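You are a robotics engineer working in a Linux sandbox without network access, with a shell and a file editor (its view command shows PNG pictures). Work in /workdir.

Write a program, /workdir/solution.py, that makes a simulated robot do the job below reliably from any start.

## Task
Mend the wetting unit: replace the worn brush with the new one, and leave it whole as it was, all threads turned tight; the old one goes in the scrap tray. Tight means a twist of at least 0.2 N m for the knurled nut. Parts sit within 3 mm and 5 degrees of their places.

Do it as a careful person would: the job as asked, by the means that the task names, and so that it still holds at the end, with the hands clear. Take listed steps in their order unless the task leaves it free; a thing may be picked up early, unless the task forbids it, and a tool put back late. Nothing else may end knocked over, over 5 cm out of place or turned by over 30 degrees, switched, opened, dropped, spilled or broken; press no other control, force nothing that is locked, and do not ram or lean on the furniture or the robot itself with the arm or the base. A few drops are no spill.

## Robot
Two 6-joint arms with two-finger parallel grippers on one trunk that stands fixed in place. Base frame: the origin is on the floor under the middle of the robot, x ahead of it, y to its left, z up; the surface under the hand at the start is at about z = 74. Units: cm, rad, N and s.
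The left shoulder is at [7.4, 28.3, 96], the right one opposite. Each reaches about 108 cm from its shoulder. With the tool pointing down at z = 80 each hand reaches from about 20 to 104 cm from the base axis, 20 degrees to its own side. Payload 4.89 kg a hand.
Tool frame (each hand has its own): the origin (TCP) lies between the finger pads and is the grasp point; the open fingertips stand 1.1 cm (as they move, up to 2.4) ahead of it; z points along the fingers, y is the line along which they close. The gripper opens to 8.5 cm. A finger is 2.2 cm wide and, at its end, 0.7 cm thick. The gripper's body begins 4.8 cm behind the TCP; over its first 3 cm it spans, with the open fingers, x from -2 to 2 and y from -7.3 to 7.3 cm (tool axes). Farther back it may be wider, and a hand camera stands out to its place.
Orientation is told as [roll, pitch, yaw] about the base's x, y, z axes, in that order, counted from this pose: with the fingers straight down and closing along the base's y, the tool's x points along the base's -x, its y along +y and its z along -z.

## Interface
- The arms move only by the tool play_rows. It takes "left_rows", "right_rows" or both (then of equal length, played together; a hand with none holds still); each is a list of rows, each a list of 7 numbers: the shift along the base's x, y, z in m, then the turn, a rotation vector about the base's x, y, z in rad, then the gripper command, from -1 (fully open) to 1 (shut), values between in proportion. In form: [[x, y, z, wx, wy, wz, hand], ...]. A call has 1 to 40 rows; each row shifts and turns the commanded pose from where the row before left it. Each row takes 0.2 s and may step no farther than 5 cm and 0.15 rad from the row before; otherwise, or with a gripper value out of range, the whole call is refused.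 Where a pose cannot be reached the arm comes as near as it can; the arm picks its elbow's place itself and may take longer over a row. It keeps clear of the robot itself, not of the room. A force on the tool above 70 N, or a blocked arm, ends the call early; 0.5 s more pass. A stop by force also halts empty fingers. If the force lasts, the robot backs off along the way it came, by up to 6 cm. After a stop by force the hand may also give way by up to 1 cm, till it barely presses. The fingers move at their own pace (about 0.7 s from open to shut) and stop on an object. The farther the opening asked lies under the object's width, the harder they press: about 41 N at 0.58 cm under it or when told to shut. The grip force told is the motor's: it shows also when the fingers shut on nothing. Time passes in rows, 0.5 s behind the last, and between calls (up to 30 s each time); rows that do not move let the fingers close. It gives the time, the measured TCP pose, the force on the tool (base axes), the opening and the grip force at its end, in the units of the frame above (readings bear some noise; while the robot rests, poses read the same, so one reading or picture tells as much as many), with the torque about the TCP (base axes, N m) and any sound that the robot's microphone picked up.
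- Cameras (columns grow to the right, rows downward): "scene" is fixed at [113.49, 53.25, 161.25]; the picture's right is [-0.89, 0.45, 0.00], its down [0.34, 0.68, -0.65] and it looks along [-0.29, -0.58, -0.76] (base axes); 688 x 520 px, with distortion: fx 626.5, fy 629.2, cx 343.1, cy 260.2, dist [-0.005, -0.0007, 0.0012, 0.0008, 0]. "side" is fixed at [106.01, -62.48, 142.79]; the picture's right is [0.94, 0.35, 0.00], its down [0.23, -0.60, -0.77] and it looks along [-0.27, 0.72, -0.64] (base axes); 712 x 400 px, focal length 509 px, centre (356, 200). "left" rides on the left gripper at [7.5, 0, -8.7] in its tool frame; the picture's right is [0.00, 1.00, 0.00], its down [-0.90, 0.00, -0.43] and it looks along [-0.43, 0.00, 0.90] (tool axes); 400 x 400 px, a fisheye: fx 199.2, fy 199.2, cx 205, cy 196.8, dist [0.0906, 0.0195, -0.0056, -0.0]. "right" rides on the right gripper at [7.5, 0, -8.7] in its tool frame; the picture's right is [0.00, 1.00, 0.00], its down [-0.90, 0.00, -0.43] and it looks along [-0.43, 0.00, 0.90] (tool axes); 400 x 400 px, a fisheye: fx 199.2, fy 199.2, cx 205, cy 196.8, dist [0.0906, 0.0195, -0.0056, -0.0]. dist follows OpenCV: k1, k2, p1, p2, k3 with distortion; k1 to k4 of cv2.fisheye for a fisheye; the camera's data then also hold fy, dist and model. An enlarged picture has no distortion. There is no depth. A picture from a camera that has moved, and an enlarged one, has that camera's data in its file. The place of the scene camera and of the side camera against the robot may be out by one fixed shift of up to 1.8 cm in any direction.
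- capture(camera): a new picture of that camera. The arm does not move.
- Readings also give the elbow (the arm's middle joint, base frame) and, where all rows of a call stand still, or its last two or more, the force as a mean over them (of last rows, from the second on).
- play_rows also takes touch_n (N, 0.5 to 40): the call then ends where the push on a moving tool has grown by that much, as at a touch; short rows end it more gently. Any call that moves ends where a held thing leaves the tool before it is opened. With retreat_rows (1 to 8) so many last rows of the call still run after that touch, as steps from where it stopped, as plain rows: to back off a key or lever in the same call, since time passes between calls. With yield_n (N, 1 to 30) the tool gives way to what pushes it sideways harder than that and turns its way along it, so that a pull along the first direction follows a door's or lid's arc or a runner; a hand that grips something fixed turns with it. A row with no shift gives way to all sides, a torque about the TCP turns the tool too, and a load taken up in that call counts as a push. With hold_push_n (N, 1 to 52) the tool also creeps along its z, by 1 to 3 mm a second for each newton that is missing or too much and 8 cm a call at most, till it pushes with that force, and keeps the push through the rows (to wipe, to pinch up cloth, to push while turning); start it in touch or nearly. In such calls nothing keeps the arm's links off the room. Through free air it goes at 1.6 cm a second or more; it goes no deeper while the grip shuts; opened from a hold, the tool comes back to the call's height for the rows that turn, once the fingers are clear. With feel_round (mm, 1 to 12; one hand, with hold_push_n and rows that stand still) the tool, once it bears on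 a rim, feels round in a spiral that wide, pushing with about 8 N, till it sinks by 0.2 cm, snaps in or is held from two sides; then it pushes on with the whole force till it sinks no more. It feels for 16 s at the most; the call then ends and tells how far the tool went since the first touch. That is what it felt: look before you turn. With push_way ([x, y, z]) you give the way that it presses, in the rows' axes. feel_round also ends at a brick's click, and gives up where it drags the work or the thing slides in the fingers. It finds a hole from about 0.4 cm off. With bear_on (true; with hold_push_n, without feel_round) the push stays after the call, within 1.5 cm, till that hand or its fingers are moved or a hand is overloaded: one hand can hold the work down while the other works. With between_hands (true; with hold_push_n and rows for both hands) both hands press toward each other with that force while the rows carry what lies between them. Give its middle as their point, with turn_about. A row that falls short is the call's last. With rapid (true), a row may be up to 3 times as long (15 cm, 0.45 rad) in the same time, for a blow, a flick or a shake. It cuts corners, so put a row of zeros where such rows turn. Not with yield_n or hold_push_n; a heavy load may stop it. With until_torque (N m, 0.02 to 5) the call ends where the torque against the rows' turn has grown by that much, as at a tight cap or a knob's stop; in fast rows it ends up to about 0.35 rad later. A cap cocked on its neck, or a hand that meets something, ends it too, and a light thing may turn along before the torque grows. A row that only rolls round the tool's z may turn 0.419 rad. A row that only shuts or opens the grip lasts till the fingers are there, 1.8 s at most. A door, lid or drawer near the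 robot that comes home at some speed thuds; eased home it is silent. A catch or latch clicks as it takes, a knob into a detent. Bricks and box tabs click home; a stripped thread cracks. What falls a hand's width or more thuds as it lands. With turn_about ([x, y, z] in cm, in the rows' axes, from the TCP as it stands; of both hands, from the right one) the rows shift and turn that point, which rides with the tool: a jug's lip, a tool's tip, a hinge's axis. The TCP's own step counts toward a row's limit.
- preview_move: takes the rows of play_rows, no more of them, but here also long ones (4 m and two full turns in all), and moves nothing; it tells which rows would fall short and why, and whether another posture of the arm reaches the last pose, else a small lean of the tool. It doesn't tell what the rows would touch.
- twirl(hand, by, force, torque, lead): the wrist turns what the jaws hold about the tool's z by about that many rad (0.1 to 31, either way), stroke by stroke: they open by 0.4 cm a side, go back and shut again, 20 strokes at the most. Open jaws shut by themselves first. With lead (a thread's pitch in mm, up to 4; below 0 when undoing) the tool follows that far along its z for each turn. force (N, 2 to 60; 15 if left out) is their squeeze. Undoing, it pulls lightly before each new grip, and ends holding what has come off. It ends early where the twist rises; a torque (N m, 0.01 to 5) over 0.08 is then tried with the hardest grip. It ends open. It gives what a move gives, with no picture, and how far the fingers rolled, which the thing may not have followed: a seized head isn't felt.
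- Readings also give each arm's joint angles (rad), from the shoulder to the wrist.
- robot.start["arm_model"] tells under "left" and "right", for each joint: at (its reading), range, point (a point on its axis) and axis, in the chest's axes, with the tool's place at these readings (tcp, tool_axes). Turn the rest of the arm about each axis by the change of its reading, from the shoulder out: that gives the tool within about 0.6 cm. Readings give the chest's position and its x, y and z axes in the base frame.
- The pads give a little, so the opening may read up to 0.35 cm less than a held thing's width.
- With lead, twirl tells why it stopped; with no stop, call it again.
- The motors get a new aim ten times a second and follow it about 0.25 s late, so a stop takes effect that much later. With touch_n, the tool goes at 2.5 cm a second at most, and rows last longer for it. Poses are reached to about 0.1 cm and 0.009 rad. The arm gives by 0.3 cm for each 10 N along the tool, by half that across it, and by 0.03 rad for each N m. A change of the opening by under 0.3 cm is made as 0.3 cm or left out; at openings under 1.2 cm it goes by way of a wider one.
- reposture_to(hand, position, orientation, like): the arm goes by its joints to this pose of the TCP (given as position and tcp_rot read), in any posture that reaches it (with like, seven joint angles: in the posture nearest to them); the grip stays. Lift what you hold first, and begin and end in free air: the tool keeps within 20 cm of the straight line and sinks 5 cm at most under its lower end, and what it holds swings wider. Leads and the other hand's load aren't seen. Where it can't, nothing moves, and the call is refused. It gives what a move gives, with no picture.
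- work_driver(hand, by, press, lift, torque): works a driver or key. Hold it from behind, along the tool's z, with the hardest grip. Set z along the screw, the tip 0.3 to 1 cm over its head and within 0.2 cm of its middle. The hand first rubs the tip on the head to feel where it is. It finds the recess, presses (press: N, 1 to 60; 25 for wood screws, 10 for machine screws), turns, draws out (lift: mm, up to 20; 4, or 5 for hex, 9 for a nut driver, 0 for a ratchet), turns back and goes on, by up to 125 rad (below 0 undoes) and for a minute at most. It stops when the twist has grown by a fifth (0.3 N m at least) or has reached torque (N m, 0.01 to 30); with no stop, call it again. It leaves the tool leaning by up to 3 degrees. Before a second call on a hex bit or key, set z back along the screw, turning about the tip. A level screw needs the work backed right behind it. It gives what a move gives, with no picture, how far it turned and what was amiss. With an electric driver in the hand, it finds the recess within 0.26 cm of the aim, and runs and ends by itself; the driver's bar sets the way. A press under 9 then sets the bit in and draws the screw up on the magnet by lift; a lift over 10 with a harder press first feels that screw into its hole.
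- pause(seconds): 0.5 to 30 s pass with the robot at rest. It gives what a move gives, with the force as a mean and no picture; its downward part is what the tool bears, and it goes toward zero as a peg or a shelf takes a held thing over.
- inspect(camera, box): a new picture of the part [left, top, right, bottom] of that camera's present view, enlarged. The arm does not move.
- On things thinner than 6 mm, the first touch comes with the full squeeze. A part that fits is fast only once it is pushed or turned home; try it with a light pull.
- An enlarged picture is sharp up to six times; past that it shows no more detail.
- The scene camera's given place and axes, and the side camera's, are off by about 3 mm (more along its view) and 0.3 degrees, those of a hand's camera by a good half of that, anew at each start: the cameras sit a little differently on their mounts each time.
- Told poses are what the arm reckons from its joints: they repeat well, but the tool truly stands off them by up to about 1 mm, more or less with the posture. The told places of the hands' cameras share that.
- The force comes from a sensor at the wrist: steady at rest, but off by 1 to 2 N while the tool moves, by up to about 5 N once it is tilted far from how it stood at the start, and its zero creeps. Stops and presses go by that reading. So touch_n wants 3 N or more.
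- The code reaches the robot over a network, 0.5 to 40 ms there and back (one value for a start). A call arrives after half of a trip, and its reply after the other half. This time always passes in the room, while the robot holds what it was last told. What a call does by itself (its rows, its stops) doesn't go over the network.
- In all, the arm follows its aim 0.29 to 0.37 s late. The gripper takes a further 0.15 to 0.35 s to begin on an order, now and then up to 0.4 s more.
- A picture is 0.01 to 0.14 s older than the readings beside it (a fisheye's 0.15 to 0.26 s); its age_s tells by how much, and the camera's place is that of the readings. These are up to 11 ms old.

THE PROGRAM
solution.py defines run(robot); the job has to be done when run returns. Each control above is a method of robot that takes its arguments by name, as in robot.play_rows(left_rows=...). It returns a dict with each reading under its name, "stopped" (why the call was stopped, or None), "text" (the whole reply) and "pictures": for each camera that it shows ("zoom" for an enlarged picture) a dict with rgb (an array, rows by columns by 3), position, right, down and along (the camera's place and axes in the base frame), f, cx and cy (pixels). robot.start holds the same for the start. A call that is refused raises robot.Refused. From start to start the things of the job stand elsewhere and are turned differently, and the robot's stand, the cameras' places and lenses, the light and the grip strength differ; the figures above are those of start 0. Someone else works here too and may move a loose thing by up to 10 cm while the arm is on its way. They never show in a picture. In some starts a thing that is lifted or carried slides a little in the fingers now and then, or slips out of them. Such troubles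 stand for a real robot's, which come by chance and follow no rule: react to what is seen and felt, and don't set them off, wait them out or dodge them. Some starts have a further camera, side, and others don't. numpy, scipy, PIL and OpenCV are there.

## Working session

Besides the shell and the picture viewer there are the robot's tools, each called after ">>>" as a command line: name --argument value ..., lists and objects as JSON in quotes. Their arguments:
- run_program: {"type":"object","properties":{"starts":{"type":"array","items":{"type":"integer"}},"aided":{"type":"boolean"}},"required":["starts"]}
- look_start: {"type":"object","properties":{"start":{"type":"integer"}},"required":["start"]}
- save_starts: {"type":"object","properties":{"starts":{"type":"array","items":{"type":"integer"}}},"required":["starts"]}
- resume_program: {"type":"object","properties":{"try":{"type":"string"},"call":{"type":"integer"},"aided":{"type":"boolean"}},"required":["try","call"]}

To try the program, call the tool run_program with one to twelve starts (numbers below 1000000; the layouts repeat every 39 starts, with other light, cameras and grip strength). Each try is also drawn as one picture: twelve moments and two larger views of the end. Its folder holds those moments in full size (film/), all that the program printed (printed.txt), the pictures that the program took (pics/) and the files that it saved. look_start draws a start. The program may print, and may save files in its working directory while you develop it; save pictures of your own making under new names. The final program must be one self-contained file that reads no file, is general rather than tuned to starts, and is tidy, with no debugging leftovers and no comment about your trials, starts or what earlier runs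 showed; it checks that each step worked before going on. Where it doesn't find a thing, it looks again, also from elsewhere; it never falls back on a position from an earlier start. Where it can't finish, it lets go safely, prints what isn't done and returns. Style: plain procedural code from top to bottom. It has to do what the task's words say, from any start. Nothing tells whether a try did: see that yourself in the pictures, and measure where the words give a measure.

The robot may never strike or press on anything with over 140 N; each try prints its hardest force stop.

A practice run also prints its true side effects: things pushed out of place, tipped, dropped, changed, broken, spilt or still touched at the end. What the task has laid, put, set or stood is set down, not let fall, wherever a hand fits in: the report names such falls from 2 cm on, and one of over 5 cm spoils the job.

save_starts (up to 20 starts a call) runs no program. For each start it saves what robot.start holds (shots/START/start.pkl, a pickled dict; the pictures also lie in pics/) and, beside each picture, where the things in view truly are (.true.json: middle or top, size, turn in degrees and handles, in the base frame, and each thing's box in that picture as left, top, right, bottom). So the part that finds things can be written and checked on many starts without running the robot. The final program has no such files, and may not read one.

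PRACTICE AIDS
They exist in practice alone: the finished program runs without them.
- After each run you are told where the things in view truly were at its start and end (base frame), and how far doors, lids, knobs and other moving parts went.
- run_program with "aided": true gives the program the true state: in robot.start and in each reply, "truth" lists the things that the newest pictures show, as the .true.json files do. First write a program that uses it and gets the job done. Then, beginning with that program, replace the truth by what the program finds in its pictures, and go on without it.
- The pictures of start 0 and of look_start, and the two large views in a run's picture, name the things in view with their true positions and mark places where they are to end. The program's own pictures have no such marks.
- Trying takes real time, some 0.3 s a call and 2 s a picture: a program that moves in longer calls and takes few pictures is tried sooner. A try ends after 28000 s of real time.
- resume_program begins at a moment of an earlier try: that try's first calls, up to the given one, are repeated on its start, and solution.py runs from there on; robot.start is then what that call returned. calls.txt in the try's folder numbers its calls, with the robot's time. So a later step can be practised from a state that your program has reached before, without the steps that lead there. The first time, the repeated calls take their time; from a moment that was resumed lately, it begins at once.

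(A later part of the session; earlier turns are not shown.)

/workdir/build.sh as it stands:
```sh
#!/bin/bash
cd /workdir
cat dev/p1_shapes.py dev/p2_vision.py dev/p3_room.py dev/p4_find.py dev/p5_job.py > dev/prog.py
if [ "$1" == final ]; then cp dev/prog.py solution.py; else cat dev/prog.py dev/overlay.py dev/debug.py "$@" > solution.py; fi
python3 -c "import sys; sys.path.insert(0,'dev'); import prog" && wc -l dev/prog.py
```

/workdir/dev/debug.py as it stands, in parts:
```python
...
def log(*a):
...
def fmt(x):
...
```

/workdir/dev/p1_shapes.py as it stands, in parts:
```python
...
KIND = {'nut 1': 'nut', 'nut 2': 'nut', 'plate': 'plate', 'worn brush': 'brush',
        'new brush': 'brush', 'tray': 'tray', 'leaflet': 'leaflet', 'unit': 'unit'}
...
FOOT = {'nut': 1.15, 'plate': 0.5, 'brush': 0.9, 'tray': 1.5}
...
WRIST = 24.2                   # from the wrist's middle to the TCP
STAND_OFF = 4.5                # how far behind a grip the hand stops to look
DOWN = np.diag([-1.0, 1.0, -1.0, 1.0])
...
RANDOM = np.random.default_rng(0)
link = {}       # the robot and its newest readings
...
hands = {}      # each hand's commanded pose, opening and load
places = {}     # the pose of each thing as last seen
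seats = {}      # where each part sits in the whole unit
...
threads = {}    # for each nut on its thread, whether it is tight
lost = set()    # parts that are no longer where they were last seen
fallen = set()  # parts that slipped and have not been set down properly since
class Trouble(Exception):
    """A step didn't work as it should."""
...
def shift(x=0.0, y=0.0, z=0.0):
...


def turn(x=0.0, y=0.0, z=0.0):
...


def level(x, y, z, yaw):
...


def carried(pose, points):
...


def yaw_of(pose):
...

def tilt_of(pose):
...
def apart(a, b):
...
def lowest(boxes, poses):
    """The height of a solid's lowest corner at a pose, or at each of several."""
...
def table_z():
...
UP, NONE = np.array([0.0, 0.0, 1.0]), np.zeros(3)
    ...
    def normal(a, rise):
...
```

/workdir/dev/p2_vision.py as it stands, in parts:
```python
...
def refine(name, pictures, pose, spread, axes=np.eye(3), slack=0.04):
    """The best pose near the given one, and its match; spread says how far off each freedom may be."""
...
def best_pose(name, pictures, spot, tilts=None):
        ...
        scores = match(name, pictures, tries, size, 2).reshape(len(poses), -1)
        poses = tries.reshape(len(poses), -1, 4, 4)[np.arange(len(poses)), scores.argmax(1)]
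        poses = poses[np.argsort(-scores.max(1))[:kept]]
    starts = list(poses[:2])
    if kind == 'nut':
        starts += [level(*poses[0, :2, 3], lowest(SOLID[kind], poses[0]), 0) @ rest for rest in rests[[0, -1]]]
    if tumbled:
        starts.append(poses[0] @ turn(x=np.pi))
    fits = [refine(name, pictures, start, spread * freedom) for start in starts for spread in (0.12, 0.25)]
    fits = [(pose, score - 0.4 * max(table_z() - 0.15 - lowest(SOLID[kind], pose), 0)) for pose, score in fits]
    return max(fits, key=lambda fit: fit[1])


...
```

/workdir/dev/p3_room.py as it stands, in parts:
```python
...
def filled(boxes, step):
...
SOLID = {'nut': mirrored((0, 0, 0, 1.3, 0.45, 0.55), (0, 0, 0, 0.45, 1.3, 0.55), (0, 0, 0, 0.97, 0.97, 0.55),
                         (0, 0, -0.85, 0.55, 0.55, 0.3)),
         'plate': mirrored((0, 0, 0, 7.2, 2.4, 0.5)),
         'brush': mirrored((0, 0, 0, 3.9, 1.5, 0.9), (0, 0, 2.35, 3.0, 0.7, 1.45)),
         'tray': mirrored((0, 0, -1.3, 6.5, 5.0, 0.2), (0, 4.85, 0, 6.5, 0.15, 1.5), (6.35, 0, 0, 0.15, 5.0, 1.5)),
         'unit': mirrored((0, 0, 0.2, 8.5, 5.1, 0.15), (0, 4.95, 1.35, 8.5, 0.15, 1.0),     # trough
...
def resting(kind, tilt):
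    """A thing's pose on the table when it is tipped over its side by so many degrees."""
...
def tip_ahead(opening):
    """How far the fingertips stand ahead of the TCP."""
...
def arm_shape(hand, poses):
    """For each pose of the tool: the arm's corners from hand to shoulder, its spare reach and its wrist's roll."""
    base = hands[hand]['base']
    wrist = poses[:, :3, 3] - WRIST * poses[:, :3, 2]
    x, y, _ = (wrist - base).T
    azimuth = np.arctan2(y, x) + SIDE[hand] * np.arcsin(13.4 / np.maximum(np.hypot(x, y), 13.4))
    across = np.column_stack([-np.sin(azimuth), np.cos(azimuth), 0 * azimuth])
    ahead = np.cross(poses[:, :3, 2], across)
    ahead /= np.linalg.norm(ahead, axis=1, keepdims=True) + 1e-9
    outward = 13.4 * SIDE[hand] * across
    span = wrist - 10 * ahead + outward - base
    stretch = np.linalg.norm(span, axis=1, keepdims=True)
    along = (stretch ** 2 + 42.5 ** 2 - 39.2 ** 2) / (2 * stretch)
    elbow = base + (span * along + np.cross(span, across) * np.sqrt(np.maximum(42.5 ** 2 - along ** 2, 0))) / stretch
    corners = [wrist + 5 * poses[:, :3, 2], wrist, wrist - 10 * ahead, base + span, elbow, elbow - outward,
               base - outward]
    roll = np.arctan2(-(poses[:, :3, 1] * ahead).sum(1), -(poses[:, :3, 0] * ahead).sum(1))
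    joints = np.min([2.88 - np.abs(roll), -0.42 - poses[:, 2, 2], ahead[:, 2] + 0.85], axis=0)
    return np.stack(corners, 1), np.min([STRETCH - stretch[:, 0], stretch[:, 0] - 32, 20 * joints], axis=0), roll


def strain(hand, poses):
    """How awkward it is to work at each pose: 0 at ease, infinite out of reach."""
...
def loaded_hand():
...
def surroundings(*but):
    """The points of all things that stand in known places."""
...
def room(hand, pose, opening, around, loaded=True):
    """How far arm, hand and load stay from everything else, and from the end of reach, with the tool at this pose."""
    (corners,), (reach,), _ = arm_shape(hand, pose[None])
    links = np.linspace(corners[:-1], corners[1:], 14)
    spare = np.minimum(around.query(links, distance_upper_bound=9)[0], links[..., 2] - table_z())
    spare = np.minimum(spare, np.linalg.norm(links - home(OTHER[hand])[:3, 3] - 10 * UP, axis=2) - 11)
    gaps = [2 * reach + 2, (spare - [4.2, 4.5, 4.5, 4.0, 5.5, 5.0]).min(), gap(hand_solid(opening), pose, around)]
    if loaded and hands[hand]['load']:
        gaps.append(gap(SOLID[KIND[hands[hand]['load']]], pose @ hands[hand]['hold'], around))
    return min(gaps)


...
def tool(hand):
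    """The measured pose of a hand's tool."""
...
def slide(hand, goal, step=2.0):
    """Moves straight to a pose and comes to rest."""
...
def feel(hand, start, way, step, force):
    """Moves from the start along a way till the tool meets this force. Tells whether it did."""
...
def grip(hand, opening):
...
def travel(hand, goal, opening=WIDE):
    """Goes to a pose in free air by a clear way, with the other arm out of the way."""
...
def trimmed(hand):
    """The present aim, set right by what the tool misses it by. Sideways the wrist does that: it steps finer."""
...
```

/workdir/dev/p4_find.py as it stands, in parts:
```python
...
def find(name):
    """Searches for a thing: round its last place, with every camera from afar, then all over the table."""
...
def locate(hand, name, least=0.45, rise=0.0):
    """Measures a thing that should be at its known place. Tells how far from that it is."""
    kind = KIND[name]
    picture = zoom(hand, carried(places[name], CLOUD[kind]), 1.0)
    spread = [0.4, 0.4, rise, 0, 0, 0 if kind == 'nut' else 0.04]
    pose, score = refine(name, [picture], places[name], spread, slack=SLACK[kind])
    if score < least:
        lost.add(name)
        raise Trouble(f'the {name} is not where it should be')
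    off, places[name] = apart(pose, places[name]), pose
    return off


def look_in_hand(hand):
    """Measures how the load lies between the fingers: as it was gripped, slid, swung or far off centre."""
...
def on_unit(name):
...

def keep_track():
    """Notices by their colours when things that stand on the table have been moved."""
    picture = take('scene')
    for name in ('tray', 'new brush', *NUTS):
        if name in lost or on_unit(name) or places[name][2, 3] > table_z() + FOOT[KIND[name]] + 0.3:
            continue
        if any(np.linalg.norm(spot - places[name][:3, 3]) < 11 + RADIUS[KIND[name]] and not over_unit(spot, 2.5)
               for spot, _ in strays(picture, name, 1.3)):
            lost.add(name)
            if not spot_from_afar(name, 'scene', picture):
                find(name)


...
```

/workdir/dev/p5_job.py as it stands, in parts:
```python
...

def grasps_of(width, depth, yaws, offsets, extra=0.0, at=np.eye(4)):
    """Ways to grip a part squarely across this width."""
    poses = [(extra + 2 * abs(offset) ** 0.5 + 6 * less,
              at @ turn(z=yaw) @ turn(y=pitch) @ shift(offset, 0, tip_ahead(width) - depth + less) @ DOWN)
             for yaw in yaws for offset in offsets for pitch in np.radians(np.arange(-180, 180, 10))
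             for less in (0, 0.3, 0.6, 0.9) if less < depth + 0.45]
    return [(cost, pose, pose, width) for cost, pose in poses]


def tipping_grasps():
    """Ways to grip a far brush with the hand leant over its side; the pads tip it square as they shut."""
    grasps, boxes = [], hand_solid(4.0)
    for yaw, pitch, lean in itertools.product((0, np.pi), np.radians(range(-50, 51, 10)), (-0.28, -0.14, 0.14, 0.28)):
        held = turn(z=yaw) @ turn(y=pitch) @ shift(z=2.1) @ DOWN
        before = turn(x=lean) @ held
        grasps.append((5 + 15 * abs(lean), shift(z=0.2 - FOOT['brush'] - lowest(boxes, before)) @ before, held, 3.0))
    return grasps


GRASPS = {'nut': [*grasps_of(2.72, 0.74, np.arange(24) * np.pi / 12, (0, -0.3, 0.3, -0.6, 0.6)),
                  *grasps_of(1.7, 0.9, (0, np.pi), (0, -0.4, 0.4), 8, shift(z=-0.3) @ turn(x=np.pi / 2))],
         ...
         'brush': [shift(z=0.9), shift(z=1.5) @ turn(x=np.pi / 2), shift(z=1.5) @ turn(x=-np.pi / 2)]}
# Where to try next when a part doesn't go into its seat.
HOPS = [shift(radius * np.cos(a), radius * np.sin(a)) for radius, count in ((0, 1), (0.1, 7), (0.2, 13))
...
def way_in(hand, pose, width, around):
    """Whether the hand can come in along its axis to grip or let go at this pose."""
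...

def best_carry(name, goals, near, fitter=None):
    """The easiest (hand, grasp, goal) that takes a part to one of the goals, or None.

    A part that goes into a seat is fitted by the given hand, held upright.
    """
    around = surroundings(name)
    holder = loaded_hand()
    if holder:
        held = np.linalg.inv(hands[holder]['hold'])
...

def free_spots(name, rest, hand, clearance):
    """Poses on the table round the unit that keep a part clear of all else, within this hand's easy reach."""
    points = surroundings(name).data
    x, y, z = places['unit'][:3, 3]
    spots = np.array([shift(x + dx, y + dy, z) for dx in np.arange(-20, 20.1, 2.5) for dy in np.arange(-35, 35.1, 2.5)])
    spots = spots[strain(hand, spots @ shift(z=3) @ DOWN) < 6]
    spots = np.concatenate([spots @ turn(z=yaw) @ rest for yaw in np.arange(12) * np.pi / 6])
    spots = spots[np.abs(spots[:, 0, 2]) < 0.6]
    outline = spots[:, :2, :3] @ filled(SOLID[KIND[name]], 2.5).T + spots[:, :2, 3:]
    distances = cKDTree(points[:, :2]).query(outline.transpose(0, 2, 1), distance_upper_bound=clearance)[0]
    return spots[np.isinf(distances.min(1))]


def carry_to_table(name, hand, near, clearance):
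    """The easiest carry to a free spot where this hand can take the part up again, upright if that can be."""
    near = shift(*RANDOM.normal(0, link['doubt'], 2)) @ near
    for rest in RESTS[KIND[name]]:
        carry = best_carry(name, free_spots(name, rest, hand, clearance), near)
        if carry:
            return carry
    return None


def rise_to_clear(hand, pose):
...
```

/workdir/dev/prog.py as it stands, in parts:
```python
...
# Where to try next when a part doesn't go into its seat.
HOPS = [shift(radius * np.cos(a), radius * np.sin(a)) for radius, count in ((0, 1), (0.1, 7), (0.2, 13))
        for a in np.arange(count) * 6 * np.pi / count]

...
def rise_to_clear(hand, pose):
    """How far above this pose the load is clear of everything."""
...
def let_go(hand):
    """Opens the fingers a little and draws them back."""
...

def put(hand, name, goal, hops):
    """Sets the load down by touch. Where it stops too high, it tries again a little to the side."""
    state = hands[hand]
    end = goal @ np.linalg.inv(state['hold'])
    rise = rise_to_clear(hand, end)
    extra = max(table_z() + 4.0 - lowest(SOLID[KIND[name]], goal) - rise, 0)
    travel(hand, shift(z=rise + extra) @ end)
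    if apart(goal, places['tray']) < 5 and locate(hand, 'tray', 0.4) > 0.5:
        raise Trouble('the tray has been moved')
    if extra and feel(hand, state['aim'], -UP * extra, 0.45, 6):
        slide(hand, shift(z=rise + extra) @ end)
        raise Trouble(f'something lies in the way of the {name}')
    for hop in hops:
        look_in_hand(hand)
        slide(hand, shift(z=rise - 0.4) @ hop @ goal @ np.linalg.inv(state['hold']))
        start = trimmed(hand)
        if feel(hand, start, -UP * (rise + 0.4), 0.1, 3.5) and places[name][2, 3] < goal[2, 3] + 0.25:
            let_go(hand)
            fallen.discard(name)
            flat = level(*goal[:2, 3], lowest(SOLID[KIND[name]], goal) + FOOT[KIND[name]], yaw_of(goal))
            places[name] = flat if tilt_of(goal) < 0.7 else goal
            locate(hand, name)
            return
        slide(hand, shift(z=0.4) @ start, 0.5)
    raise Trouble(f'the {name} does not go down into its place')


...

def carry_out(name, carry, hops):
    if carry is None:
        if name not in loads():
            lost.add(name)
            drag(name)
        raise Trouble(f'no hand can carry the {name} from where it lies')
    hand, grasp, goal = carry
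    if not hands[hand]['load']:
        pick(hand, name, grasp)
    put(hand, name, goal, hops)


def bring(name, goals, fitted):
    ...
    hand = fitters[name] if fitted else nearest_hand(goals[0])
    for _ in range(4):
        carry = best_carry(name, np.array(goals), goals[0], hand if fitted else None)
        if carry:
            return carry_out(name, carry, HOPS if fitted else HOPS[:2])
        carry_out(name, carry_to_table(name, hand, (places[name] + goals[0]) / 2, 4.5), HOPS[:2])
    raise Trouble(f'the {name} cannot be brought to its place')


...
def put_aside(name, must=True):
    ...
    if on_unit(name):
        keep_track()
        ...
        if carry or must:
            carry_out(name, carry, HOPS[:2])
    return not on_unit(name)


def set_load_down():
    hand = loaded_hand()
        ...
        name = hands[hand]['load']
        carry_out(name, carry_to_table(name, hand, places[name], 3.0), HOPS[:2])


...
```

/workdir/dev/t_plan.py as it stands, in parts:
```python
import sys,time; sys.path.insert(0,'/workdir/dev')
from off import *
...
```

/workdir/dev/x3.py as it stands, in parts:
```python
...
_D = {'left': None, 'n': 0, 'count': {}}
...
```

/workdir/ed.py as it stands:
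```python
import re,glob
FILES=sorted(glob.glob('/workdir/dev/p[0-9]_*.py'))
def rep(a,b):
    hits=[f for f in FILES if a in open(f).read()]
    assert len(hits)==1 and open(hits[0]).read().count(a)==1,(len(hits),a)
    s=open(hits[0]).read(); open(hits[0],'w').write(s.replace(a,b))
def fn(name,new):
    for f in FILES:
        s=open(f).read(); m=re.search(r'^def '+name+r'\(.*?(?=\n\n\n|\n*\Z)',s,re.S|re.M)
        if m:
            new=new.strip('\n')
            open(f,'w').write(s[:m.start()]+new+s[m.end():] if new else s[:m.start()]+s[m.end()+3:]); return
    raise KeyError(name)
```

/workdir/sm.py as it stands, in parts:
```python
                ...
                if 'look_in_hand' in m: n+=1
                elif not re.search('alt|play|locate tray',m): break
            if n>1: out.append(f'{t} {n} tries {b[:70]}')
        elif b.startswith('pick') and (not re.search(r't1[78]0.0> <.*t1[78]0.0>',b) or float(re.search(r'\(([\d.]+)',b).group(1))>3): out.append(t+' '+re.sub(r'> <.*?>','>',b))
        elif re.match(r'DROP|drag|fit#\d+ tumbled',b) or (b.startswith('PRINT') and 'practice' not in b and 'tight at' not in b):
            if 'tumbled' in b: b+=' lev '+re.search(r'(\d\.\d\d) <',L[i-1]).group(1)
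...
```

```bash
cd /workdir && cat > /tmp/e.py <<'E'
import sys; sys.path.insert(0,'/workdir')
from ed import *
rep('''    fits = [refine(name, pictures, start, spread * freedom) for start in starts for spread in (0.12, 0.25)]
    fits = [(pose, score - 0.4 * max(table_z() - 0.15 - lowest(SOLID[kind], pose), 0)) for pose, score in fits]
    return max(fits, key=lambda fit: fit[1])
''','''    freedom[2] = max(tumbled, 0.35 * (len(pictures) > 1))
    fits = [refine(name, pictures, start, spread * freedom) for start in starts for spread in (0.12, 0.25)]
    fits = [(pose, score - 0.4 * max(table_z() - 0.2 - lowest(SOLID[kind], pose), 0)) for pose, score in fits]
    pose, score = max(fits, key=lambda fit: fit[1])
    sunk = table_z() - lowest(SOLID[kind], pose)
    return shift(z=max(sunk, 0) if tumbled else sunk) @ pose, score
''')
fn('grasps_of','''def grasps_of(width, face, depth, yaws, offsets, extra=0.0, at=np.eye(4)):
    """Ways to grip a part squarely across this width, on faces of this half length and half height."""
    grasps, points = [], filled([(0, 0, 0, face[0], 0, face[1])], 0.2)
    for pitch, offset, less in itertools.product(np.radians(range(-180, 180, 10)), offsets, (0, 0.3, 0.6, 0.9)):
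        tip = turn(y=pitch) @ shift(offset, 0, less - depth)
        x, _, z = carried(np.linalg.inv(tip), points).T
        bite = np.minimum(1.1 - np.abs(x), z).max()
        if bite > 0.42:
            poses = [at @ turn(z=yaw) @ tip @ shift(z=tip_ahead(width)) @ DOWN for yaw in yaws]
            grasps += [(extra + 2 * abs(offset) ** 0.5 + 6 * less + 3 / bite ** 2, pose, pose, width) for pose in poses]
    return grasps
''')
rep("grasps.append((5 + 15","grasps.append((8 + 15")
s=open('/workdir/dev/p5_job.py').read()
a=s.index("GRASPS = {"); b=s.index("# Where to try next")
s=s[:a]+'''ENDWISE = (0, np.pi)
GRASPS = {'nut': [*grasps_of(2.72, (0, 0.45), 0.74, np.arange(24) * np.pi / 12, (0, -0.4, 0.4, -0.8, 0.8)),
                  *grasps_of(1.7, (0.5, 0.5), 0.9, ENDWISE, (0, -0.4, 0.4), 8, shift(z=-0.3) @ turn(x=np.pi / 2))],
          'plate': [grasp for x in (0, -3.5, 3.5, -5.5, 5.5)
                    for grasp in grasps_of(4.8, (1.3, 0.5), 0.29, ENDWISE, [0], x * x / 2, shift(x))],
          'brush': [*(grasp for x in (0, -2.4, 2.4)
                      for grasp in grasps_of(3.0, (1.5, 0.9), 0.47, ENDWISE, [0], abs(x), shift(x))),
                    *grasps_of(7.8, (1.0, 0.6), 0.6, (-np.pi / 2, np.pi / 2), (0, -0.4, 0.4), 10),
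                    *grasps_of(1.4, (3.0, 1.0), 0.9, ENDWISE, [0], 25, shift(z=2.6))]}
# The tilts at which a part is let go on the table, the wanted ones first. Under 40 degrees it comes to stand.
LAYINGS = {'nut': ([0, 10], [90], [180]), 'plate': ([0],), 'brush': ([0, 15, 30], [90])}
'''+s[b:]
open('/workdir/dev/p5_job.py','w').write(s)
fn('best_carry','''def leaning(poses):
    """What it costs that the tool leans from straight down."""
    lean = np.arccos(np.clip(-poses[:, 2, 2], -1, 1))
    return 8 * lean + 10 * lean ** 2


def best_carry(name, goals, near, fitter=None):
    """The easiest (hand, grasp, goal) that takes a part to one of the goals, or None.

    A part that goes into a seat is fitted by the given hand, held upright.
    """
    around = surroundings(name)
    holder = loaded_hand()
    if holder:
        held = np.linalg.inv(hands[holder]['hold'])
        options = [(0.0, holder, (0.0, held, held, hands[holder]['width']))]
    else:
        grasps = GRASPS[KIND[name]] + (tipping_grasps() if KIND[name] == 'brush' and stands(name) else [])
        starts = places[name] @ np.array([grasp[1] for grasp in grasps])
        costs = RANDOM.uniform(0, link['doubt'], len(grasps)) + [grasp[0] for grasp in grasps] + leaning(starts)
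        options = [option for hand in hands for option in
                   zip(costs + strain(hand, starts) + apart(hands[hand]['aim'], places[name]) / 25,
                       itertools.repeat(hand), grasps)]
    distances = np.linalg.norm(goals[:, :2, 3] - near[:2, 3], axis=1) + 12 * goals[:, 2, 3]
    best, least = None, np.inf
    for cost, hand, grasp in sorted(options, key=lambda option: option[0]):
        if cost >= least:
            break
        start, width = places[name] @ grasp[1], grasp[3]
        fit = goals[:, 2] @ grasp[2][:, 2] < -np.cos(0.2 if fitter else MOST_LEAN)
        if not fit.any() or fitter not in (None, hand) or not (holder or way_in(hand, start, width, around)):
            continue
        ends = goals[fit] @ grasp[2]
        ends[:, 2, 3] += 0.4 * (ends[:, 2, 2] > -0.95)
        turns = np.arccos(np.clip(ends[:, :3, 1] @ start[:3, 1], -1, 1))
        totals = cost + distances[fit] - distances.min() + strain(hand, ends) + 0.7 * leaning(ends) + 3 * turns
        order = np.argsort(totals)
        for i in (*order[:40], *order[40:600:7]):
            if totals[i] < least and way_in(hand, ends[i], width, around):
                best, least = (hand, grasp, goals[fit][i]), totals[i]
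    return best
''')
rep("STAND_OFF = 4.5 ","MOST_LEAN = 0.92               # how far the tool may lean from straight down\nSTAND_OFF = 4.5 ")
rep("joints = np.min([2.88 - np.abs(roll), -0.42 - poses[:, 2, 2], ahead[:, 2] + 0.85], axis=0)",
    "joints = np.minimum(2.88 - np.abs(roll), -2 * (poses[:, 2, 2] + np.cos(MOST_LEAN)))")
rep("links[..., 2] - table_z())","links[..., 2] - table_z() - 2.5)")
rep("[4.2, 4.5, 4.5, 4.0, 5.5, 5.0]","[4.2, 4.5, 4.5, 4.8, 5.5, 5.0]")
fn('free_spots','''def free_spots(name, tilt, hand, clearance):
    """Poses on the table round the unit that keep a part clear of all else, within this hand's easy reach."""
    points = surroundings(name).data
    x, y, z = places['unit'][:3, 3]
    spots = np.array([shift(x + dx, y + dy, z) for dx in np.arange(-20, 20.1, 2.5) for dy in np.arange(-35, 35.1, 2.5)])
    spots = spots[strain(hand, spots @ shift(z=3) @ DOWN) < 6]
    spots = np.concatenate([spots @ turn(z=yaw) @ resting(KIND[name], tilt) for yaw in np.arange(12) * np.pi / 6])
    outline = spots[:, :2, :3] @ filled(SOLID[KIND[name]], 2.5).T + spots[:, :2, 3:]
    distances = cKDTree(points[:, :2]).query(outline.transpose(0, 2, 1), distance_upper_bound=clearance)[0]
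    return spots[np.isinf(distances.min(1))]
''')
fn('carry_to_table','''def carry_to_table(name, hand, near, clearance):
    """The easiest carry to a free spot where this hand can take the part up again, upright if that can be."""
    near = shift(*RANDOM.normal(0, link['doubt'], 2)) @ near
    for tilts in LAYINGS[KIND[name]]:
        spots = [free_spots(name, tilt, hand, clearance + 3 * (tilt > 40)) for tilt in tilts]
        carry = best_carry(name, np.concatenate(spots), near)
        if carry:
            return carry
    return None
''')
rep('''def keep_track():''','''def stands(name):
    """Whether a thing stands upright on the table."""
    low = places[name][2, 3] < table_z() + FOOT[KIND[name]] + 0.3
    return low and tilt_of(places[name]) < 0.1 and not on_unit(name)


def keep_track():''')
rep("if name in lost or on_unit(name) or places[name][2, 3] > table_z() + FOOT[KIND[name]] + 0.3:","if name in lost or not stands(name):")
rep('''    off, places[name] = apart(pose, places[name]), pose
    return off''','''    off = apart(pose, places[name])
    if off > 0.9 or tilt_of(pose) < 0.1:
        places[name] = pose
    return off''')
rep('''"""Measures a thing that should be at its known place. Tells how far from that it is."""''',
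    '''"""Tells how far a thing is from its known place. One view is enough to measure it anew if it is upright."""''')
E
python3 /tmp/e.py; cat dev/t_plan.py
```

```text
import sys,time; sys.path.insert(0,'/workdir/dev')
from off import *
from multiprocessing import Pool
T=[0]; NOTES=[]
def play(hand, poses, opening=None, **limit):
    st=hands[hand]; st['aim']=poses[-1]; T[0]+=0.2*len(poses)+.5
    if opening is not None: st['opening']=opening; link[hand+'_grip_width']=st['width'] if st['load'] else opening
    if st['load']: places[st['load']]=st['aim']@st['hold']
P.play=play
def pick(hand,name,grasp):
    _,before,held,width=grasp
    travel(hand, places[name] @ before @ shift(z=-STAND_OFF), width+1)
    hands[hand].update(aim=places[name]@before,load=name,hold=np.linalg.inv(held),width=width); link[hand+'_grip_width']=width
    t=180-np.degrees(tilt_of(hands[hand]['aim']))
    if t>1 or grasp[0]>0: NOTES.append(f'{name[:5]}:{hand[0]}w{width}t{t:.0f}r{np.degrees(tilt_of(before@np.linalg.inv(held))):.0f}c{grasp[0]:.0f}')
    play(hand,[shift(z=rise_to_clear(hand,hands[hand]['aim']))@hands[hand]['aim']])
def put(hand,name,goal,hops):
    end=goal@np.linalg.inv(hands[hand]['hold']); travel(hand,shift(z=rise_to_clear(hand,end))@end)
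    hands[hand].update(load=None,aim=end@shift(z=-STAND_OFF)); places[name]=goal; link[hand+'_grip_width']+=1; N[0]+=1
def unscrew(name):
    hand=fitters[name]
    for y in (np.pi,0): 
        travel(hand,places[name]@turn(z=y)@NUT_GRASP@shift(z=-STAND_OFF),3.6)
    del threads[name]; places[name]=shift(z=2.3)@places[name]
    hands[hand].update(aim=places[name]@NUT_GRASP,load=name,hold=np.linalg.inv(NUT_GRASP),width=2.7); link[hand+'_grip_width']=2.7
def screw_on(name):
    travel(fitters[name],places[name]@NUT_GRASP@shift(z=-STAND_OFF),3.6); threads[name]=True; places[name]=seats[name]
N=[0]
P.pick,P.put,P.unscrew,P.screw_on=pick,put,unscrew,screw_on
P.keep_track=lambda:None; P.locate=lambda *a,**k:0
def one(job):
    s,k=job; setup(s); threads.update({n:True for n in NUTS}); NOTES.clear(); N[0]=0; T[0]=0
    r=np.random.default_rng(s*100+k)
    if k:
        name=('new brush','new brush','tray')[k%3]
        for _ in range(100):
            a=r.uniform(0,6.3); d=r.uniform(5,10); p=shift(d*np.cos(a),d*np.sin(a))@places[name]@turn(z=r.uniform(-3,3) if name!='tray' else 0)
            if surroundings(name).query(carried(p,CLOUD[KIND[name]]))[0].min()>2 and p[0,3]<105: places[name]=p; break
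    info=f"brush {fmt(places['new brush'])} tray {fmt(places['tray'])}"
    t=time.time()
    try: mend(); res='ok'
    except Trouble as e: res='FAIL '+str(e)+info
    return f'{s},{k} {res} n{N[0]} cpu{time.time()-t:.0f} '+' '.join(NOTES)
if __name__=='__main__':
    jobs=eval(sys.argv[1])
    with Pool(2) as p:
        out=list(p.imap(one,jobs))
    for o in out:
        if len(sys.argv)>2 or 'FAIL' in o or ':' in o or 'n8' not in o: print(o)
    print(len(out))
```

```bash
cd /workdir && cat > /tmp/e.py <<'E'
import sys; sys.path.insert(0,'/workdir')
from ed import *
fn('put','''def feel_round(hand):
    """Rubs a load that stands on the rim of its seat round in a small spiral till it sinks."""
    link.update(link['robot'].play_rows(**{hand + '_rows': [[0, 0, 0, 0, 0, 0, 1]]}, hold_push_n=5, feel_round=4))
    hands[hand]['aim'] = tool(hand)
    grip(hand, 0.0)


def fit_in(hand, name, goal, rise):
    """Lowers the load into its seat by touch. Where it stops too high, it tries again a little to the side."""
    for hop in HOPS:
        look_in_hand(hand)
        slide(hand, shift(z=rise - 0.4) @ hop @ goal @ np.linalg.inv(hands[hand]['hold']))
        start = trimmed(hand)
        if feel(hand, start, -UP * (rise + 0.4), 0.1, 3.5):
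            if 0.4 < (places[name] - goal)[2, 3] < 1.3 and name != 'plate':
                feel_round(hand)
            if (places[name] - goal)[2, 3] < 0.25:
                return
        slide(hand, shift(z=(start - hands[hand]['aim'])[2, 3] + 0.4) @ hands[hand]['aim'], 0.5)
    raise Trouble(f'the {name} does not go down into its seat')


def lay_down(hand, name, goal):
    """Lowers the load till it touches, the last of the way slowly."""
    start, height = hands[hand]['aim'], (places[name] - goal)[2, 3]
    if not feel(hand, start, -UP * (height - 1.0), 0.45, 6):
        feel(hand, hands[hand]['aim'], -UP * 1.8, 0.1, 3.5)
    if (places[name] - goal)[2, 3] > 0.8:
        slide(hand, start, 1.0)
        look_in_hand(hand)
        raise Trouble(f'the {name} does not go all the way down')


def put(hand, name, goal, fitted):
    """Sets the load down, lets go and sees how it lies."""
    end, floor = goal @ np.linalg.inv(hands[hand]['hold']), lowest(SOLID[KIND[name]], goal)
    rise = max(rise_to_clear(hand, end), table_z() + 4.0 - floor)
    travel(hand, shift(z=rise) @ end)
    if apart(goal, places['tray']) < 5 and locate(hand, 'tray', 0.4) > 0.5:
        raise Trouble('the tray has been moved')
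    if fitted:
        fit_in(hand, name, goal, rise)
    else:
        lay_down(hand, name, goal)
    let_go(hand)
    fallen.discard(name)
    places[name] = level(*goal[:2, 3], floor + FOOT[KIND[name]], yaw_of(goal)) if tilt_of(goal) < 0.7 else goal
    if tilt_of(goal) > 0.4 or tilt_of(end @ DOWN) > 0.4:
        lost.add(name)
        find(name)
    else:
        locate(hand, name)
''')
rep('''HOPS = [shift(radius * np.cos(a), radius * np.sin(a)) for radius, count in ((0, 1), (0.1, 7), (0.2, 13))
        for a in np.arange(count) * 6 * np.pi / count]''','''HOPS = [shift(radius * np.cos(a), radius * np.sin(a)) for radius, count in ((0, 1), (0.1, 7), (0.2, 7))
        for a in np.arange(count) * 6 * np.pi / count]''')
rep("def carry_out(name, carry, hops):","def carry_out(name, carry, fitted=False):")
rep("    put(hand, name, goal, hops)","    put(hand, name, goal, fitted)")
rep("carry, HOPS if fitted else HOPS[:2])","carry, fitted)")
rep("/ 2, 4.5), HOPS[:2])","/ 2, 4.5))")
rep("carry_out(name, carry, HOPS[:2])","carry_out(name, carry)")
rep("places[name], 3.0), HOPS[:2])","places[name], 3.0))")
rep("    for _ in range(4):\n        carry = best","    for _ in range(6):\n        carry = best")
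E
python3 /tmp/e.py
sed -i "s/or grasp\[0\]>0: NOTES/or grasp[0]>5: NOTES/" dev/t_plan.py
cat >> dev/x3.py <<'E'
def screw_on(name):
    threads[name] = True; places[name] = seats[name]
_fit_in = fit_in
def fit_in(hand, name, goal, rise):
    a = _D['rng'].uniform(0, 6.3)
    _fit_in(hand, name, goal if name == 'plate' else shift(.15 * np.cos(a), .15 * np.sin(a)) @ goal, rise)
def feel_round(hand):
    a = tool(hand); t = link['time']
    link.update(link['robot'].play_rows(**{hand + '_rows': [[0, 0, 0, 0, 0, 0, 1]]}, hold_push_n=5, feel_round=4))
    log('ROUND', fmt((tool(hand) - a)[:3, 3]), round(link['time'] - t, 1), link[hand + '_ft_force'], link['stopped'], '|', link['text'][-250:].replace('\n', ' '))
    hands[hand]['aim'] = tool(hand)
    grip(hand, 0.0)
E
sed -i 's/^DROP_P, DROP_MAX = .*/DROP_P, DROP_MAX = 0.6, 6/' dev/x3.py
./build.sh dev/x3.py && time python3 dev/t_plan.py "[(s,0) for s in range(20)]"
```

```text
1447 dev/prog.py
0,0 ok n8 cpu2 worn :lw3.0t10r0c3 new b:rw3.0t10r0c3
1,0 ok n8 cpu14 worn :lw3.0t50r0c8 nut 2:rw2.72t10r0c3
6,0 ok n8 cpu3 nut 2:rw2.72t10r0c3
11,0 ok n9 cpu3 new b:lw3.0t10r0c3
12,0 ok n8 cpu2 new b:rw3.0t0r0c11
13,0 ok n8 cpu3 worn :lw3.0t10r0c3
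14,0 ok n9 cpu3 worn :lw3.0t10r0c3 new b:lw7.8t20r0c15 new b:rw3.0t10r0c3
18,0 ok n8 cpu2 worn :rw3.0t10r0c3
19,0 ok n8 cpu5 worn :lw3.0t10r0c3 new b:rw3.0t10r0c10 nut 2:lw2.72t10r0c3
20
real	0m34.261s
user	1m3.754s
sys	0m0.300s
```

```bash
cd /workdir && sed -i 's/return 8 \* lean + 10 \* lean \*\* 2/return 13 * lean + 10 * lean ** 2/' dev/p5_job.py && python3 - <<'E'
s=open('/workdir/sm.py').read()
s=s.replace("alt|play|locate tray","alt|play|locate tray|ROUND").replace(".group(1))>3)",".group(1))>5)").replace("DROP|drag|fit","DROP|drag|ROUND|fit")
s=s.replace("""if 'tumbled' in b: b+=' lev '+re.search(r'(\\d\\.\\d\\d) <',L[i-1]).group(1)""","""if 'tumbled' in b: b=b.replace('tumbled ','')+' lev '+' '.join(re.search(r'(\\d\\.\\d\\d) <.* (t\\d+)\\.\\d>',L[i-1]).groups())
            if 'ROUND' in b: b=b[:36]""")
open('/workdir/sm.py','w').write(s)
E
./build.sh dev/x3.py
```

```text
1447 dev/prog.py
```

>>> run_program --starts '[1,6,19,12]' --aided true

```text
start 1: the program ran to its end; ended at 584 s after 251 calls; force stops 0; side effects: brush nut on the floor; picture: runs/018_start1/film.png
truly, at the start (base frame, cm): new brush middle [92.0, -34.1, 76.3], turned -102.0 degrees; clamp plate middle [89.0, -15.0, 77.5], turned 90.0 degrees; knurled nut middle [89.0, -20.8, 78.9], turned 90.0 degrees; knurled nut middle [89.0, -9.2, 78.9], turned 90.0 degrees; worn brush middle [89.0, -15.0, 77.5], turned 90.0 degrees; scrap tray top [104.0, 2.1, 74.4], turned 95.0 degrees; leaflet middle [66.6, -20.3, 87.3], turned 101.0 degrees
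truly, at the end (base frame, cm): new brush middle [92.0, -34.1, 76.3], turned -102.0 degrees; clamp plate middle [84.0, -47.5, 74.5], turned 60.0 degrees; knurled nut middle [96.5, -131.0, 1.4], turned -81.0 degrees; knurled nut middle [81.5, -2.4, 74.8], turned -83.0 degrees; worn brush middle [89.0, -15.0, 77.5], turned 90.0 degrees; scrap tray top [104.0, 2.1, 74.4], turned 95.0 degrees; leaflet middle [66.6, -20.3, 87.3], turned 101.0 degrees
137 Trouble: practice drop 1 nut 1
293 Trouble: practice drop 2 plate
364 Trouble: no hand can carry the nut 1 from where it lies
392 Trouble: the nut 1 is not where it should be
429 Trouble: the fingers did not get the nut 1
462 Trouble: stopped in row 1 (right hand): the held thing left the tool; the commanded pose is now the measured one
473 Trouble: the fingers did not get the nut 1
506 Trouble: the fingers did not get the nut 1
539 Trouble: the fingers did not get the nut 1
576 Trouble: the fingers did not get the nut 1
584 Not done: the worn brush in the tray, the new brush in its seat, the plate in its place, nut 1 tight, nut 2 tight

start 6: the program ran to its end; ended at 540 s after 232 calls; force stops 0; side effects: none; picture: runs/018_start6/film.png
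truly, at the start (base frame, cm): new brush middle [74.1, -26.8, 76.3], turned 100.0 degrees; clamp plate middle [79.0, -10.0, 77.5], turned 90.0 degrees; knurled nut middle [79.0, -15.8, 78.9], turned 90.0 degrees; knurled nut middle [79.0, -4.2, 78.9], turned 90.0 degrees; worn brush middle [79.0, -10.0, 77.5], turned 90.0 degrees; scrap tray top [77.7, 8.0, 74.4], turned 90.0 degrees; leaflet middle [56.0, 0.2, 87.3], turned 96.0 degrees; scrap tray middle [77.7, 8.0, 75.5], turned 90.0 degrees
truly, at the end (base frame, cm): new brush middle [73.9, -22.6, 75.3], turned 85.0 degrees; clamp plate middle [91.4, -17.5, 74.5], turned 90.0 degrees; knurled nut middle [81.5, -25.1, 74.8], turned -85.0 degrees; knurled nut middle [86.6, -32.5, 75.3], turned -90.0 degrees; worn brush middle [77.8, 8.0, 76.7], turned 89.0 degrees; scrap tray top [77.7, 8.0, 74.4], turned 90.0 degrees
259 Trouble: the nut 2 slipped from the fingers
399 Trouble: the tray has been moved
428 Trouble: practice drop 1 new brush
445 Trouble: no hand can carry the new brush from where it lies
466 Trouble: no hand can carry the new brush from where it lies
487 Trouble: no hand can carry the new brush from where it lies
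508 Trouble: no hand can carry the new brush from where it lies
529 Trouble: no hand can carry the new brush from where it lies
540 Not done: the new brush in its seat, the plate in its place, nut 1 tight, nut 2 tight

start 19: the program ran to its end; ended at 2383 s after 1013 calls; force stops 0; side effects: none; picture: runs/018_start19/film.png
truly, at the start (base frame, cm): new brush middle [95.0, -7.5, 76.3], turned -169.0 degrees; clamp plate middle [84.0, -5.0, 77.5], turned 90.0 degrees; knurled nut middle [84.0, -10.8, 78.9], turned 90.0 degrees; knurled nut middle [84.0, 0.8, 78.9], turned 90.0 degrees; worn brush middle [84.0, -5.0, 77.5], turned 90.0 degrees; scrap tray top [86.7, 19.8, 74.4], turned 84.0 degrees; leaflet middle [62.6, -17.7, 87.3], turned 81.0 degrees; scrap tray middle [86.7, 19.8, 75.5], turned 84.0 degrees
truly, at the end (base frame, cm): new brush middle [83.9, -5.0, 77.5], turned -90.0 degrees; clamp plate middle [84.0, -5.0, 77.5], turned 90.0 degrees; knurled nut middle [91.5, -22.4, 74.8], turned 92.0 degrees; knurled nut middle [81.3, 5.6, 74.8], turned -90.0 degrees; worn brush middle [86.8, 20.1, 76.7], turned 84.0 degrees; scrap tray top [86.7, 19.8, 74.4], turned 84.0 degrees; leaflet middle [62.6, -17.7, 87.3], turned 81.0 degrees
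135 Trouble: practice drop 1 nut 1
271 Trouble: practice drop 2 nut 2
351 Trouble: the tray has been moved
408 Trouble: practice drop 3 new brush
500 Trouble: practice drop 4 plate
818 Trouble: the nut 1 cannot be brought to its place
944 Trouble: the nut 1 slipped from the fingers
945 Trouble: stopped in row 3 (right hand): the held thing left the tool; the commanded pose is now the measured one
1096 Trouble: the nut 1 slipped from the fingers
1382 Trouble: the nut 1 cannot be brought to its place
1634 Trouble: the nut 1 cannot be brought to its place
1747 Trouble: the nut 1 slipped from the fingers
2034 Trouble: the nut 1 cannot be brought to its place
2099 Trouble: the nut 1 slipped from the fingers
2371 Trouble: the nut 1 cannot be brought to its place
2383 Not done: nut 1 tight, nut 2 tight

start 12: the program ran to its end; ended at 522 s after 216 calls; force stops 0; side effects: brush nut on the floor; picture: runs/018_start12/film.png
truly, at the start (base frame, cm): new brush middle [79.3, -3.1, 76.3], turned 102.0 degrees; clamp plate middle [69.0, -10.0, 77.5], turned 90.0 degrees; knurled nut middle [69.0, -15.8, 78.9], turned 90.0 degrees; knurled nut middle [69.0, -4.2, 78.9], turned 90.0 degrees; worn brush middle [69.0, -10.0, 77.5], turned 90.0 degrees; scrap tray top [62.8, 15.7, 74.4], turned 57.0 degrees; leaflet middle [37.8, 0.3, 87.3], turned 82.0 degrees; scrap tray middle [62.8, 15.7, 75.5], turned 57.0 degrees
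truly, at the end (base frame, cm): new brush middle [79.3, -3.1, 76.3], turned 102.0 degrees; clamp plate middle [56.5, -10.0, 74.5], turned 90.0 degrees; knurled nut middle [69.1, -22.1, 75.0], turned 83.0 degrees; knurled nut middle [218.3, 71.4, 1.4], turned -164.0 degrees; worn brush middle [69.0, -10.0, 77.5], turned 89.0 degrees; scrap tray top [62.8, 15.7, 74.4], turned 57.0 degrees
138 Trouble: practice drop 1 nut 1
271 Trouble: practice drop 2 nut 2
325 Trouble: no hand can carry the nut 2 from where it lies
361 Trouble: the nut 2 has been moved
372 Trouble: the fingers did not get the nut 2
403 Trouble: the nut 2 is not where it should be
433 Trouble: the nut 2 is not where it should be
461 Trouble: the nut 2 is not where it should be
488 Trouble: the nut 2 is not where it should be
516 Trouble: the nut 2 is not where it should be
522 Not done: the worn brush in the tray, the new brush in its seat, the plate in its place, nut 1 tight, nut 2 tight
```

```bash
cd /workdir; python3 sm.py runs/018_start1 | head -16| cut -c1-150; python3 sm.py runs/018_start12 | head -18 | cut -c1-150;  python3 sm.py runs/018_start6 | head -8 | cut -c1-150; python3 sm.py runs/018_start19 | head -36 | cut -c1-150
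```

```text
== runs/018_start1
136 DROP nut 1 <88.22 -19.00 83.77 y90.0 t0.2>
153 fit#34 nut 1 0.50 <89.01 -16.14 78.59 y-147.4 t77.7> TRUE [89.0, -9.2, 78.9] y90.0 t0 lev 0.35 t90
291 DROP plate <89.05 -15.05 79.22 y90.0 t0.2>
310 fit#47 plate 0.77 <89.03 -15.00 77.42 y90.7 t0.1> TRUE [89.0, -15.0, 77.5] y91.0 t0 lev 0.27 t0
342 drag @149 nut 1
364 PRINT Trouble: no hand can carry the nut 1 from where it lies
379 fit#67 nut 1 0.50 <89.21 -15.24 80.44 y94.0 t89.6> TRUE [81.5, -2.4, 74.8] y-83.0 t0 lev 0.40 t90
379 pick @164 right nut 1 (17.55 <0.40 2.14 -0.30 y180.0 t90.0> 1.70)
392 PRINT Trouble: the nut 1 is not where it should be
407 fit#86 nut 1 0.50 <89.25 -14.89 80.28 y88.5 t87.1> TRUE [81.5, -2.4, 74.8] y-83.0 t0 lev 0.39 t90
407 pick @176 right nut 1 (17.55 <0.40 2.14 -0.30 y0.0 t90.0> 1.70)
429 PRINT Trouble: the fingers did not get the nut 1
446 fit#105 nut 1 0.50 <89.24 -14.12 80.38 y88.6 t87.1> TRUE [81.5, -2.4, 74.8] y-83.0 t0 lev 0.39 t90
446 pick @191 right nut 1 (15.75 <-0.37 2.11 -0.30 y-170.0 t90.0> 1.70)
462 PRINT Trouble: stopped in row 1 (right hand): the held thing left the tool; the commanded pose is now the measured one
== runs/018_start12
136 DROP nut 1 <68.97 -15.75 82.51 y89.7 t0.3>
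155 fit#34 nut 1 0.87 <69.08 -22.03 74.67 y3.4 t172.1> TRUE [69.1, -22.1, 75.0] y83.0 t171 lev 0.75 t180
268 DROP nut 2 <68.96 -4.22 82.47 y89.8 t0.0>
286 fit#53 nut 2 0.47 <68.64 -7.85 77.87 y-34.7 t114.9> TRUE [69.1, -22.1, 75.0] y83.0 t171 lev 0.30 t90
325 drag @134 nut 2
325 PRINT Trouble: no hand can carry the nut 2 from where it lies
348 fit#73 nut 2 0.50 <68.87 -8.60 80.13 y-84.1 t90.8> TRUE [69.1, -22.1, 75.0] y83.0 t171 lev 0.37 t90
348 pick @144 right nut 2 (25.40 <-0.00 2.44 -0.30 y0.0 t90.0> 1.70)
360 PRINT Trouble: the nut 2 has been moved
361 pick @148 right nut 2 (25.40 <-0.00 2.44 -0.30 y0.0 t90.0> 1.70)
372 PRINT Trouble: the fingers did not get the nut 2
388 fit#93 nut 2 0.50 <68.87 -10.71 80.60 y-92.4 t95.1> TRUE [69.1, -22.1, 75.0] y83.0 t171 lev 0.37 t90
388 pick @163 right nut 2 (12.97 <0.00 1.92 -0.34 y90.0 t80.0> 2.72)
403 PRINT Trouble: the nut 2 is not where it should be
418 fit#112 nut 2 0.51 <69.22 -10.00 80.65 y-96.8 t79.1> TRUE [69.1, -22.1, 75.0] y83.0 t171 lev 0.39 t90
418 pick @175 right nut 2 (19.88 <0.00 1.73 1.45 y90.0 t130.0> 2.72)
432 PRINT Trouble: the nut 2 is not where it should be
== runs/018_start6
258 PRINT Trouble: the nut 2 slipped from the fingers
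275 fit#36 nut 2 0.65 <81.89 -6.48 75.91 y98.7 t93.3> TRUE [82.2, -6.6, 76.0] y-87.0 t89 lev 0.57 t90
312 pick @129 right nut 2 (6.74 <0.00 1.65 -0.40 y-90.0 t90.0> 2.72)
353 fit#61 nut 2 0.76 <86.23 -32.42 75.42 y-90.9 t87.2> TRUE [86.6, -32.5, 75.3] y-90.0 t90 lev 0.74 t90
377 fit#79 new brush 0.76 <74.09 -26.69 75.01 y-80.1 t0.9> TRUE [74.1, -26.8, 76.3] y100.0 t0 lev 0.76 t0
398 PRINT Trouble: the tray has been moved
426 DROP new brush <75.78 -21.13 82.11 y-83.2 t0.1>
== runs/018_start19
134 DROP nut 1 <84.06 -16.39 81.16 y90.0 t0.0>
151 fit#34 nut 1 0.84 <83.92 -20.63 74.67 y11.5 t179.0> TRUE [83.9, -20.5, 74.8] y89.0 t180 lev 0.84 t180
269 DROP nut 2 <82.34 3.88 81.83 y89.8 t0.2>
289 fit#53 nut 2 0.83 <81.29 5.64 75.26 y-5.5 t1.0> TRUE [81.3, 5.6, 74.8] y-90.0 t0 lev 0.83 t0
350 PRINT Trouble: the tray has been moved
361 pick @156 right new brush (10.45 <-2.83 0.00 2.46 y180.0 t170.0> 3.00)
406 ROUND [-0.09 -0.16 -0.59] 17.3 [-0.5
406 DROP new brush <84.11 -4.90 76.84 y89.6 t0.6>
425 fit#74 new brush 0.66 <84.01 -5.04 76.37 y88.9 t3.6> TRUE [84.0, -4.9, 77.5] y-91.0 t0 lev 0.36 t0
440 3 tries put @185 right new brush <84.05 -5.05 76.20 y89.6 t0.0> True
452 ROUND [-0.22 -0.06 -0.72] 5.7 [-0.1,
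467 ROUND [-0.32 -0.15 -0.73] 6.7 [0.0, 
481 ROUND [-0.13 -0.18 -0.61] 4.8 [-0.4,
498 DROP plate <86.52 -15.13 82.42 y74.9 t0.2>
515 fit#99 plate 0.93 <87.97 -16.48 76.60 y76.8 t20.1> TRUE [87.9, -16.4, 76.5] y77.0 t20 lev 0.24 t0
549 pick @236 right nut 1 (12.22 <-0.00 0.00 -2.25 y0.0 t0.0> 2.72)
585 fit#124 nut 1 0.85 <84.10 -25.04 74.70 y3.9 t179.4> TRUE [84.1, -25.0, 74.8] y89.0 t180 lev 0.85 t180
585 pick @255 right nut 1 (12.22 <-0.00 0.00 -2.25 y0.0 t0.0> 2.72)
632 fit#143 nut 1 0.85 <84.13 -25.02 74.68 y-15.8 t179.0> TRUE [84.1, -24.9, 74.8] y89.0 t180 lev 0.85 t180
632 pick @274 right nut 1 (12.22 <-0.00 0.00 -2.25 y0.0 t0.0> 2.72)
678 fit#162 nut 1 0.85 <84.12 -25.03 74.67 y6.9 t179.2> TRUE [84.1, -25.0, 74.8] y90.0 t180 lev 0.85 t180
678 pick @293 right nut 1 (12.22 <-0.00 0.00 -2.25 y0.0 t0.0> 2.72)
724 fit#181 nut 1 0.84 <84.13 -25.08 74.69 y5.8 t179.4> TRUE [84.1, -25.0, 74.8] y90.0 t180 lev 0.84 t180
724 pick @312 right nut 1 (12.22 <-0.00 0.00 -2.25 y0.0 t0.0> 2.72)
770 fit#200 nut 1 0.85 <84.11 -25.07 74.72 y20.4 t179.1> lev 0.85 t180
770 pick @331 right nut 1 (12.22 <-0.00 0.00 -2.25 y0.0 t0.0> 2.72)
817 fit#219 nut 1 0.85 <84.10 -25.08 74.66 y35.4 t179.8> TRUE [84.1, -25.0, 74.8] y84.0 t180 lev 0.85 t180
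817 PRINT Trouble: the nut 1 cannot be brought to its place
826 pick @351 right nut 1 (12.22 <-0.00 0.00 -2.25 y0.0 t0.0> 2.72)
865 fit#238 nut 1 0.85 <84.13 -25.05 74.70 y-17.5 t179.6> lev 0.84 t180
865 pick @370 right nut 1 (12.22 <-0.00 0.00 -2.25 y0.0 t0.0> 2.72)
913 fit#257 nut 1 0.85 <84.08 -25.06 74.70 y-69.6 t179.2> lev 0.85 t180
913 pick @389 right nut 1 (12.22 <-0.00 0.00 -2.25 y0.0 t0.0> 2.72)
944 PRINT Trouble: the nut 1 slipped from the fingers
945 PRINT Trouble: stopped in row 3 (right hand): the held thing left the tool; the commanded pose is now the measured one
```

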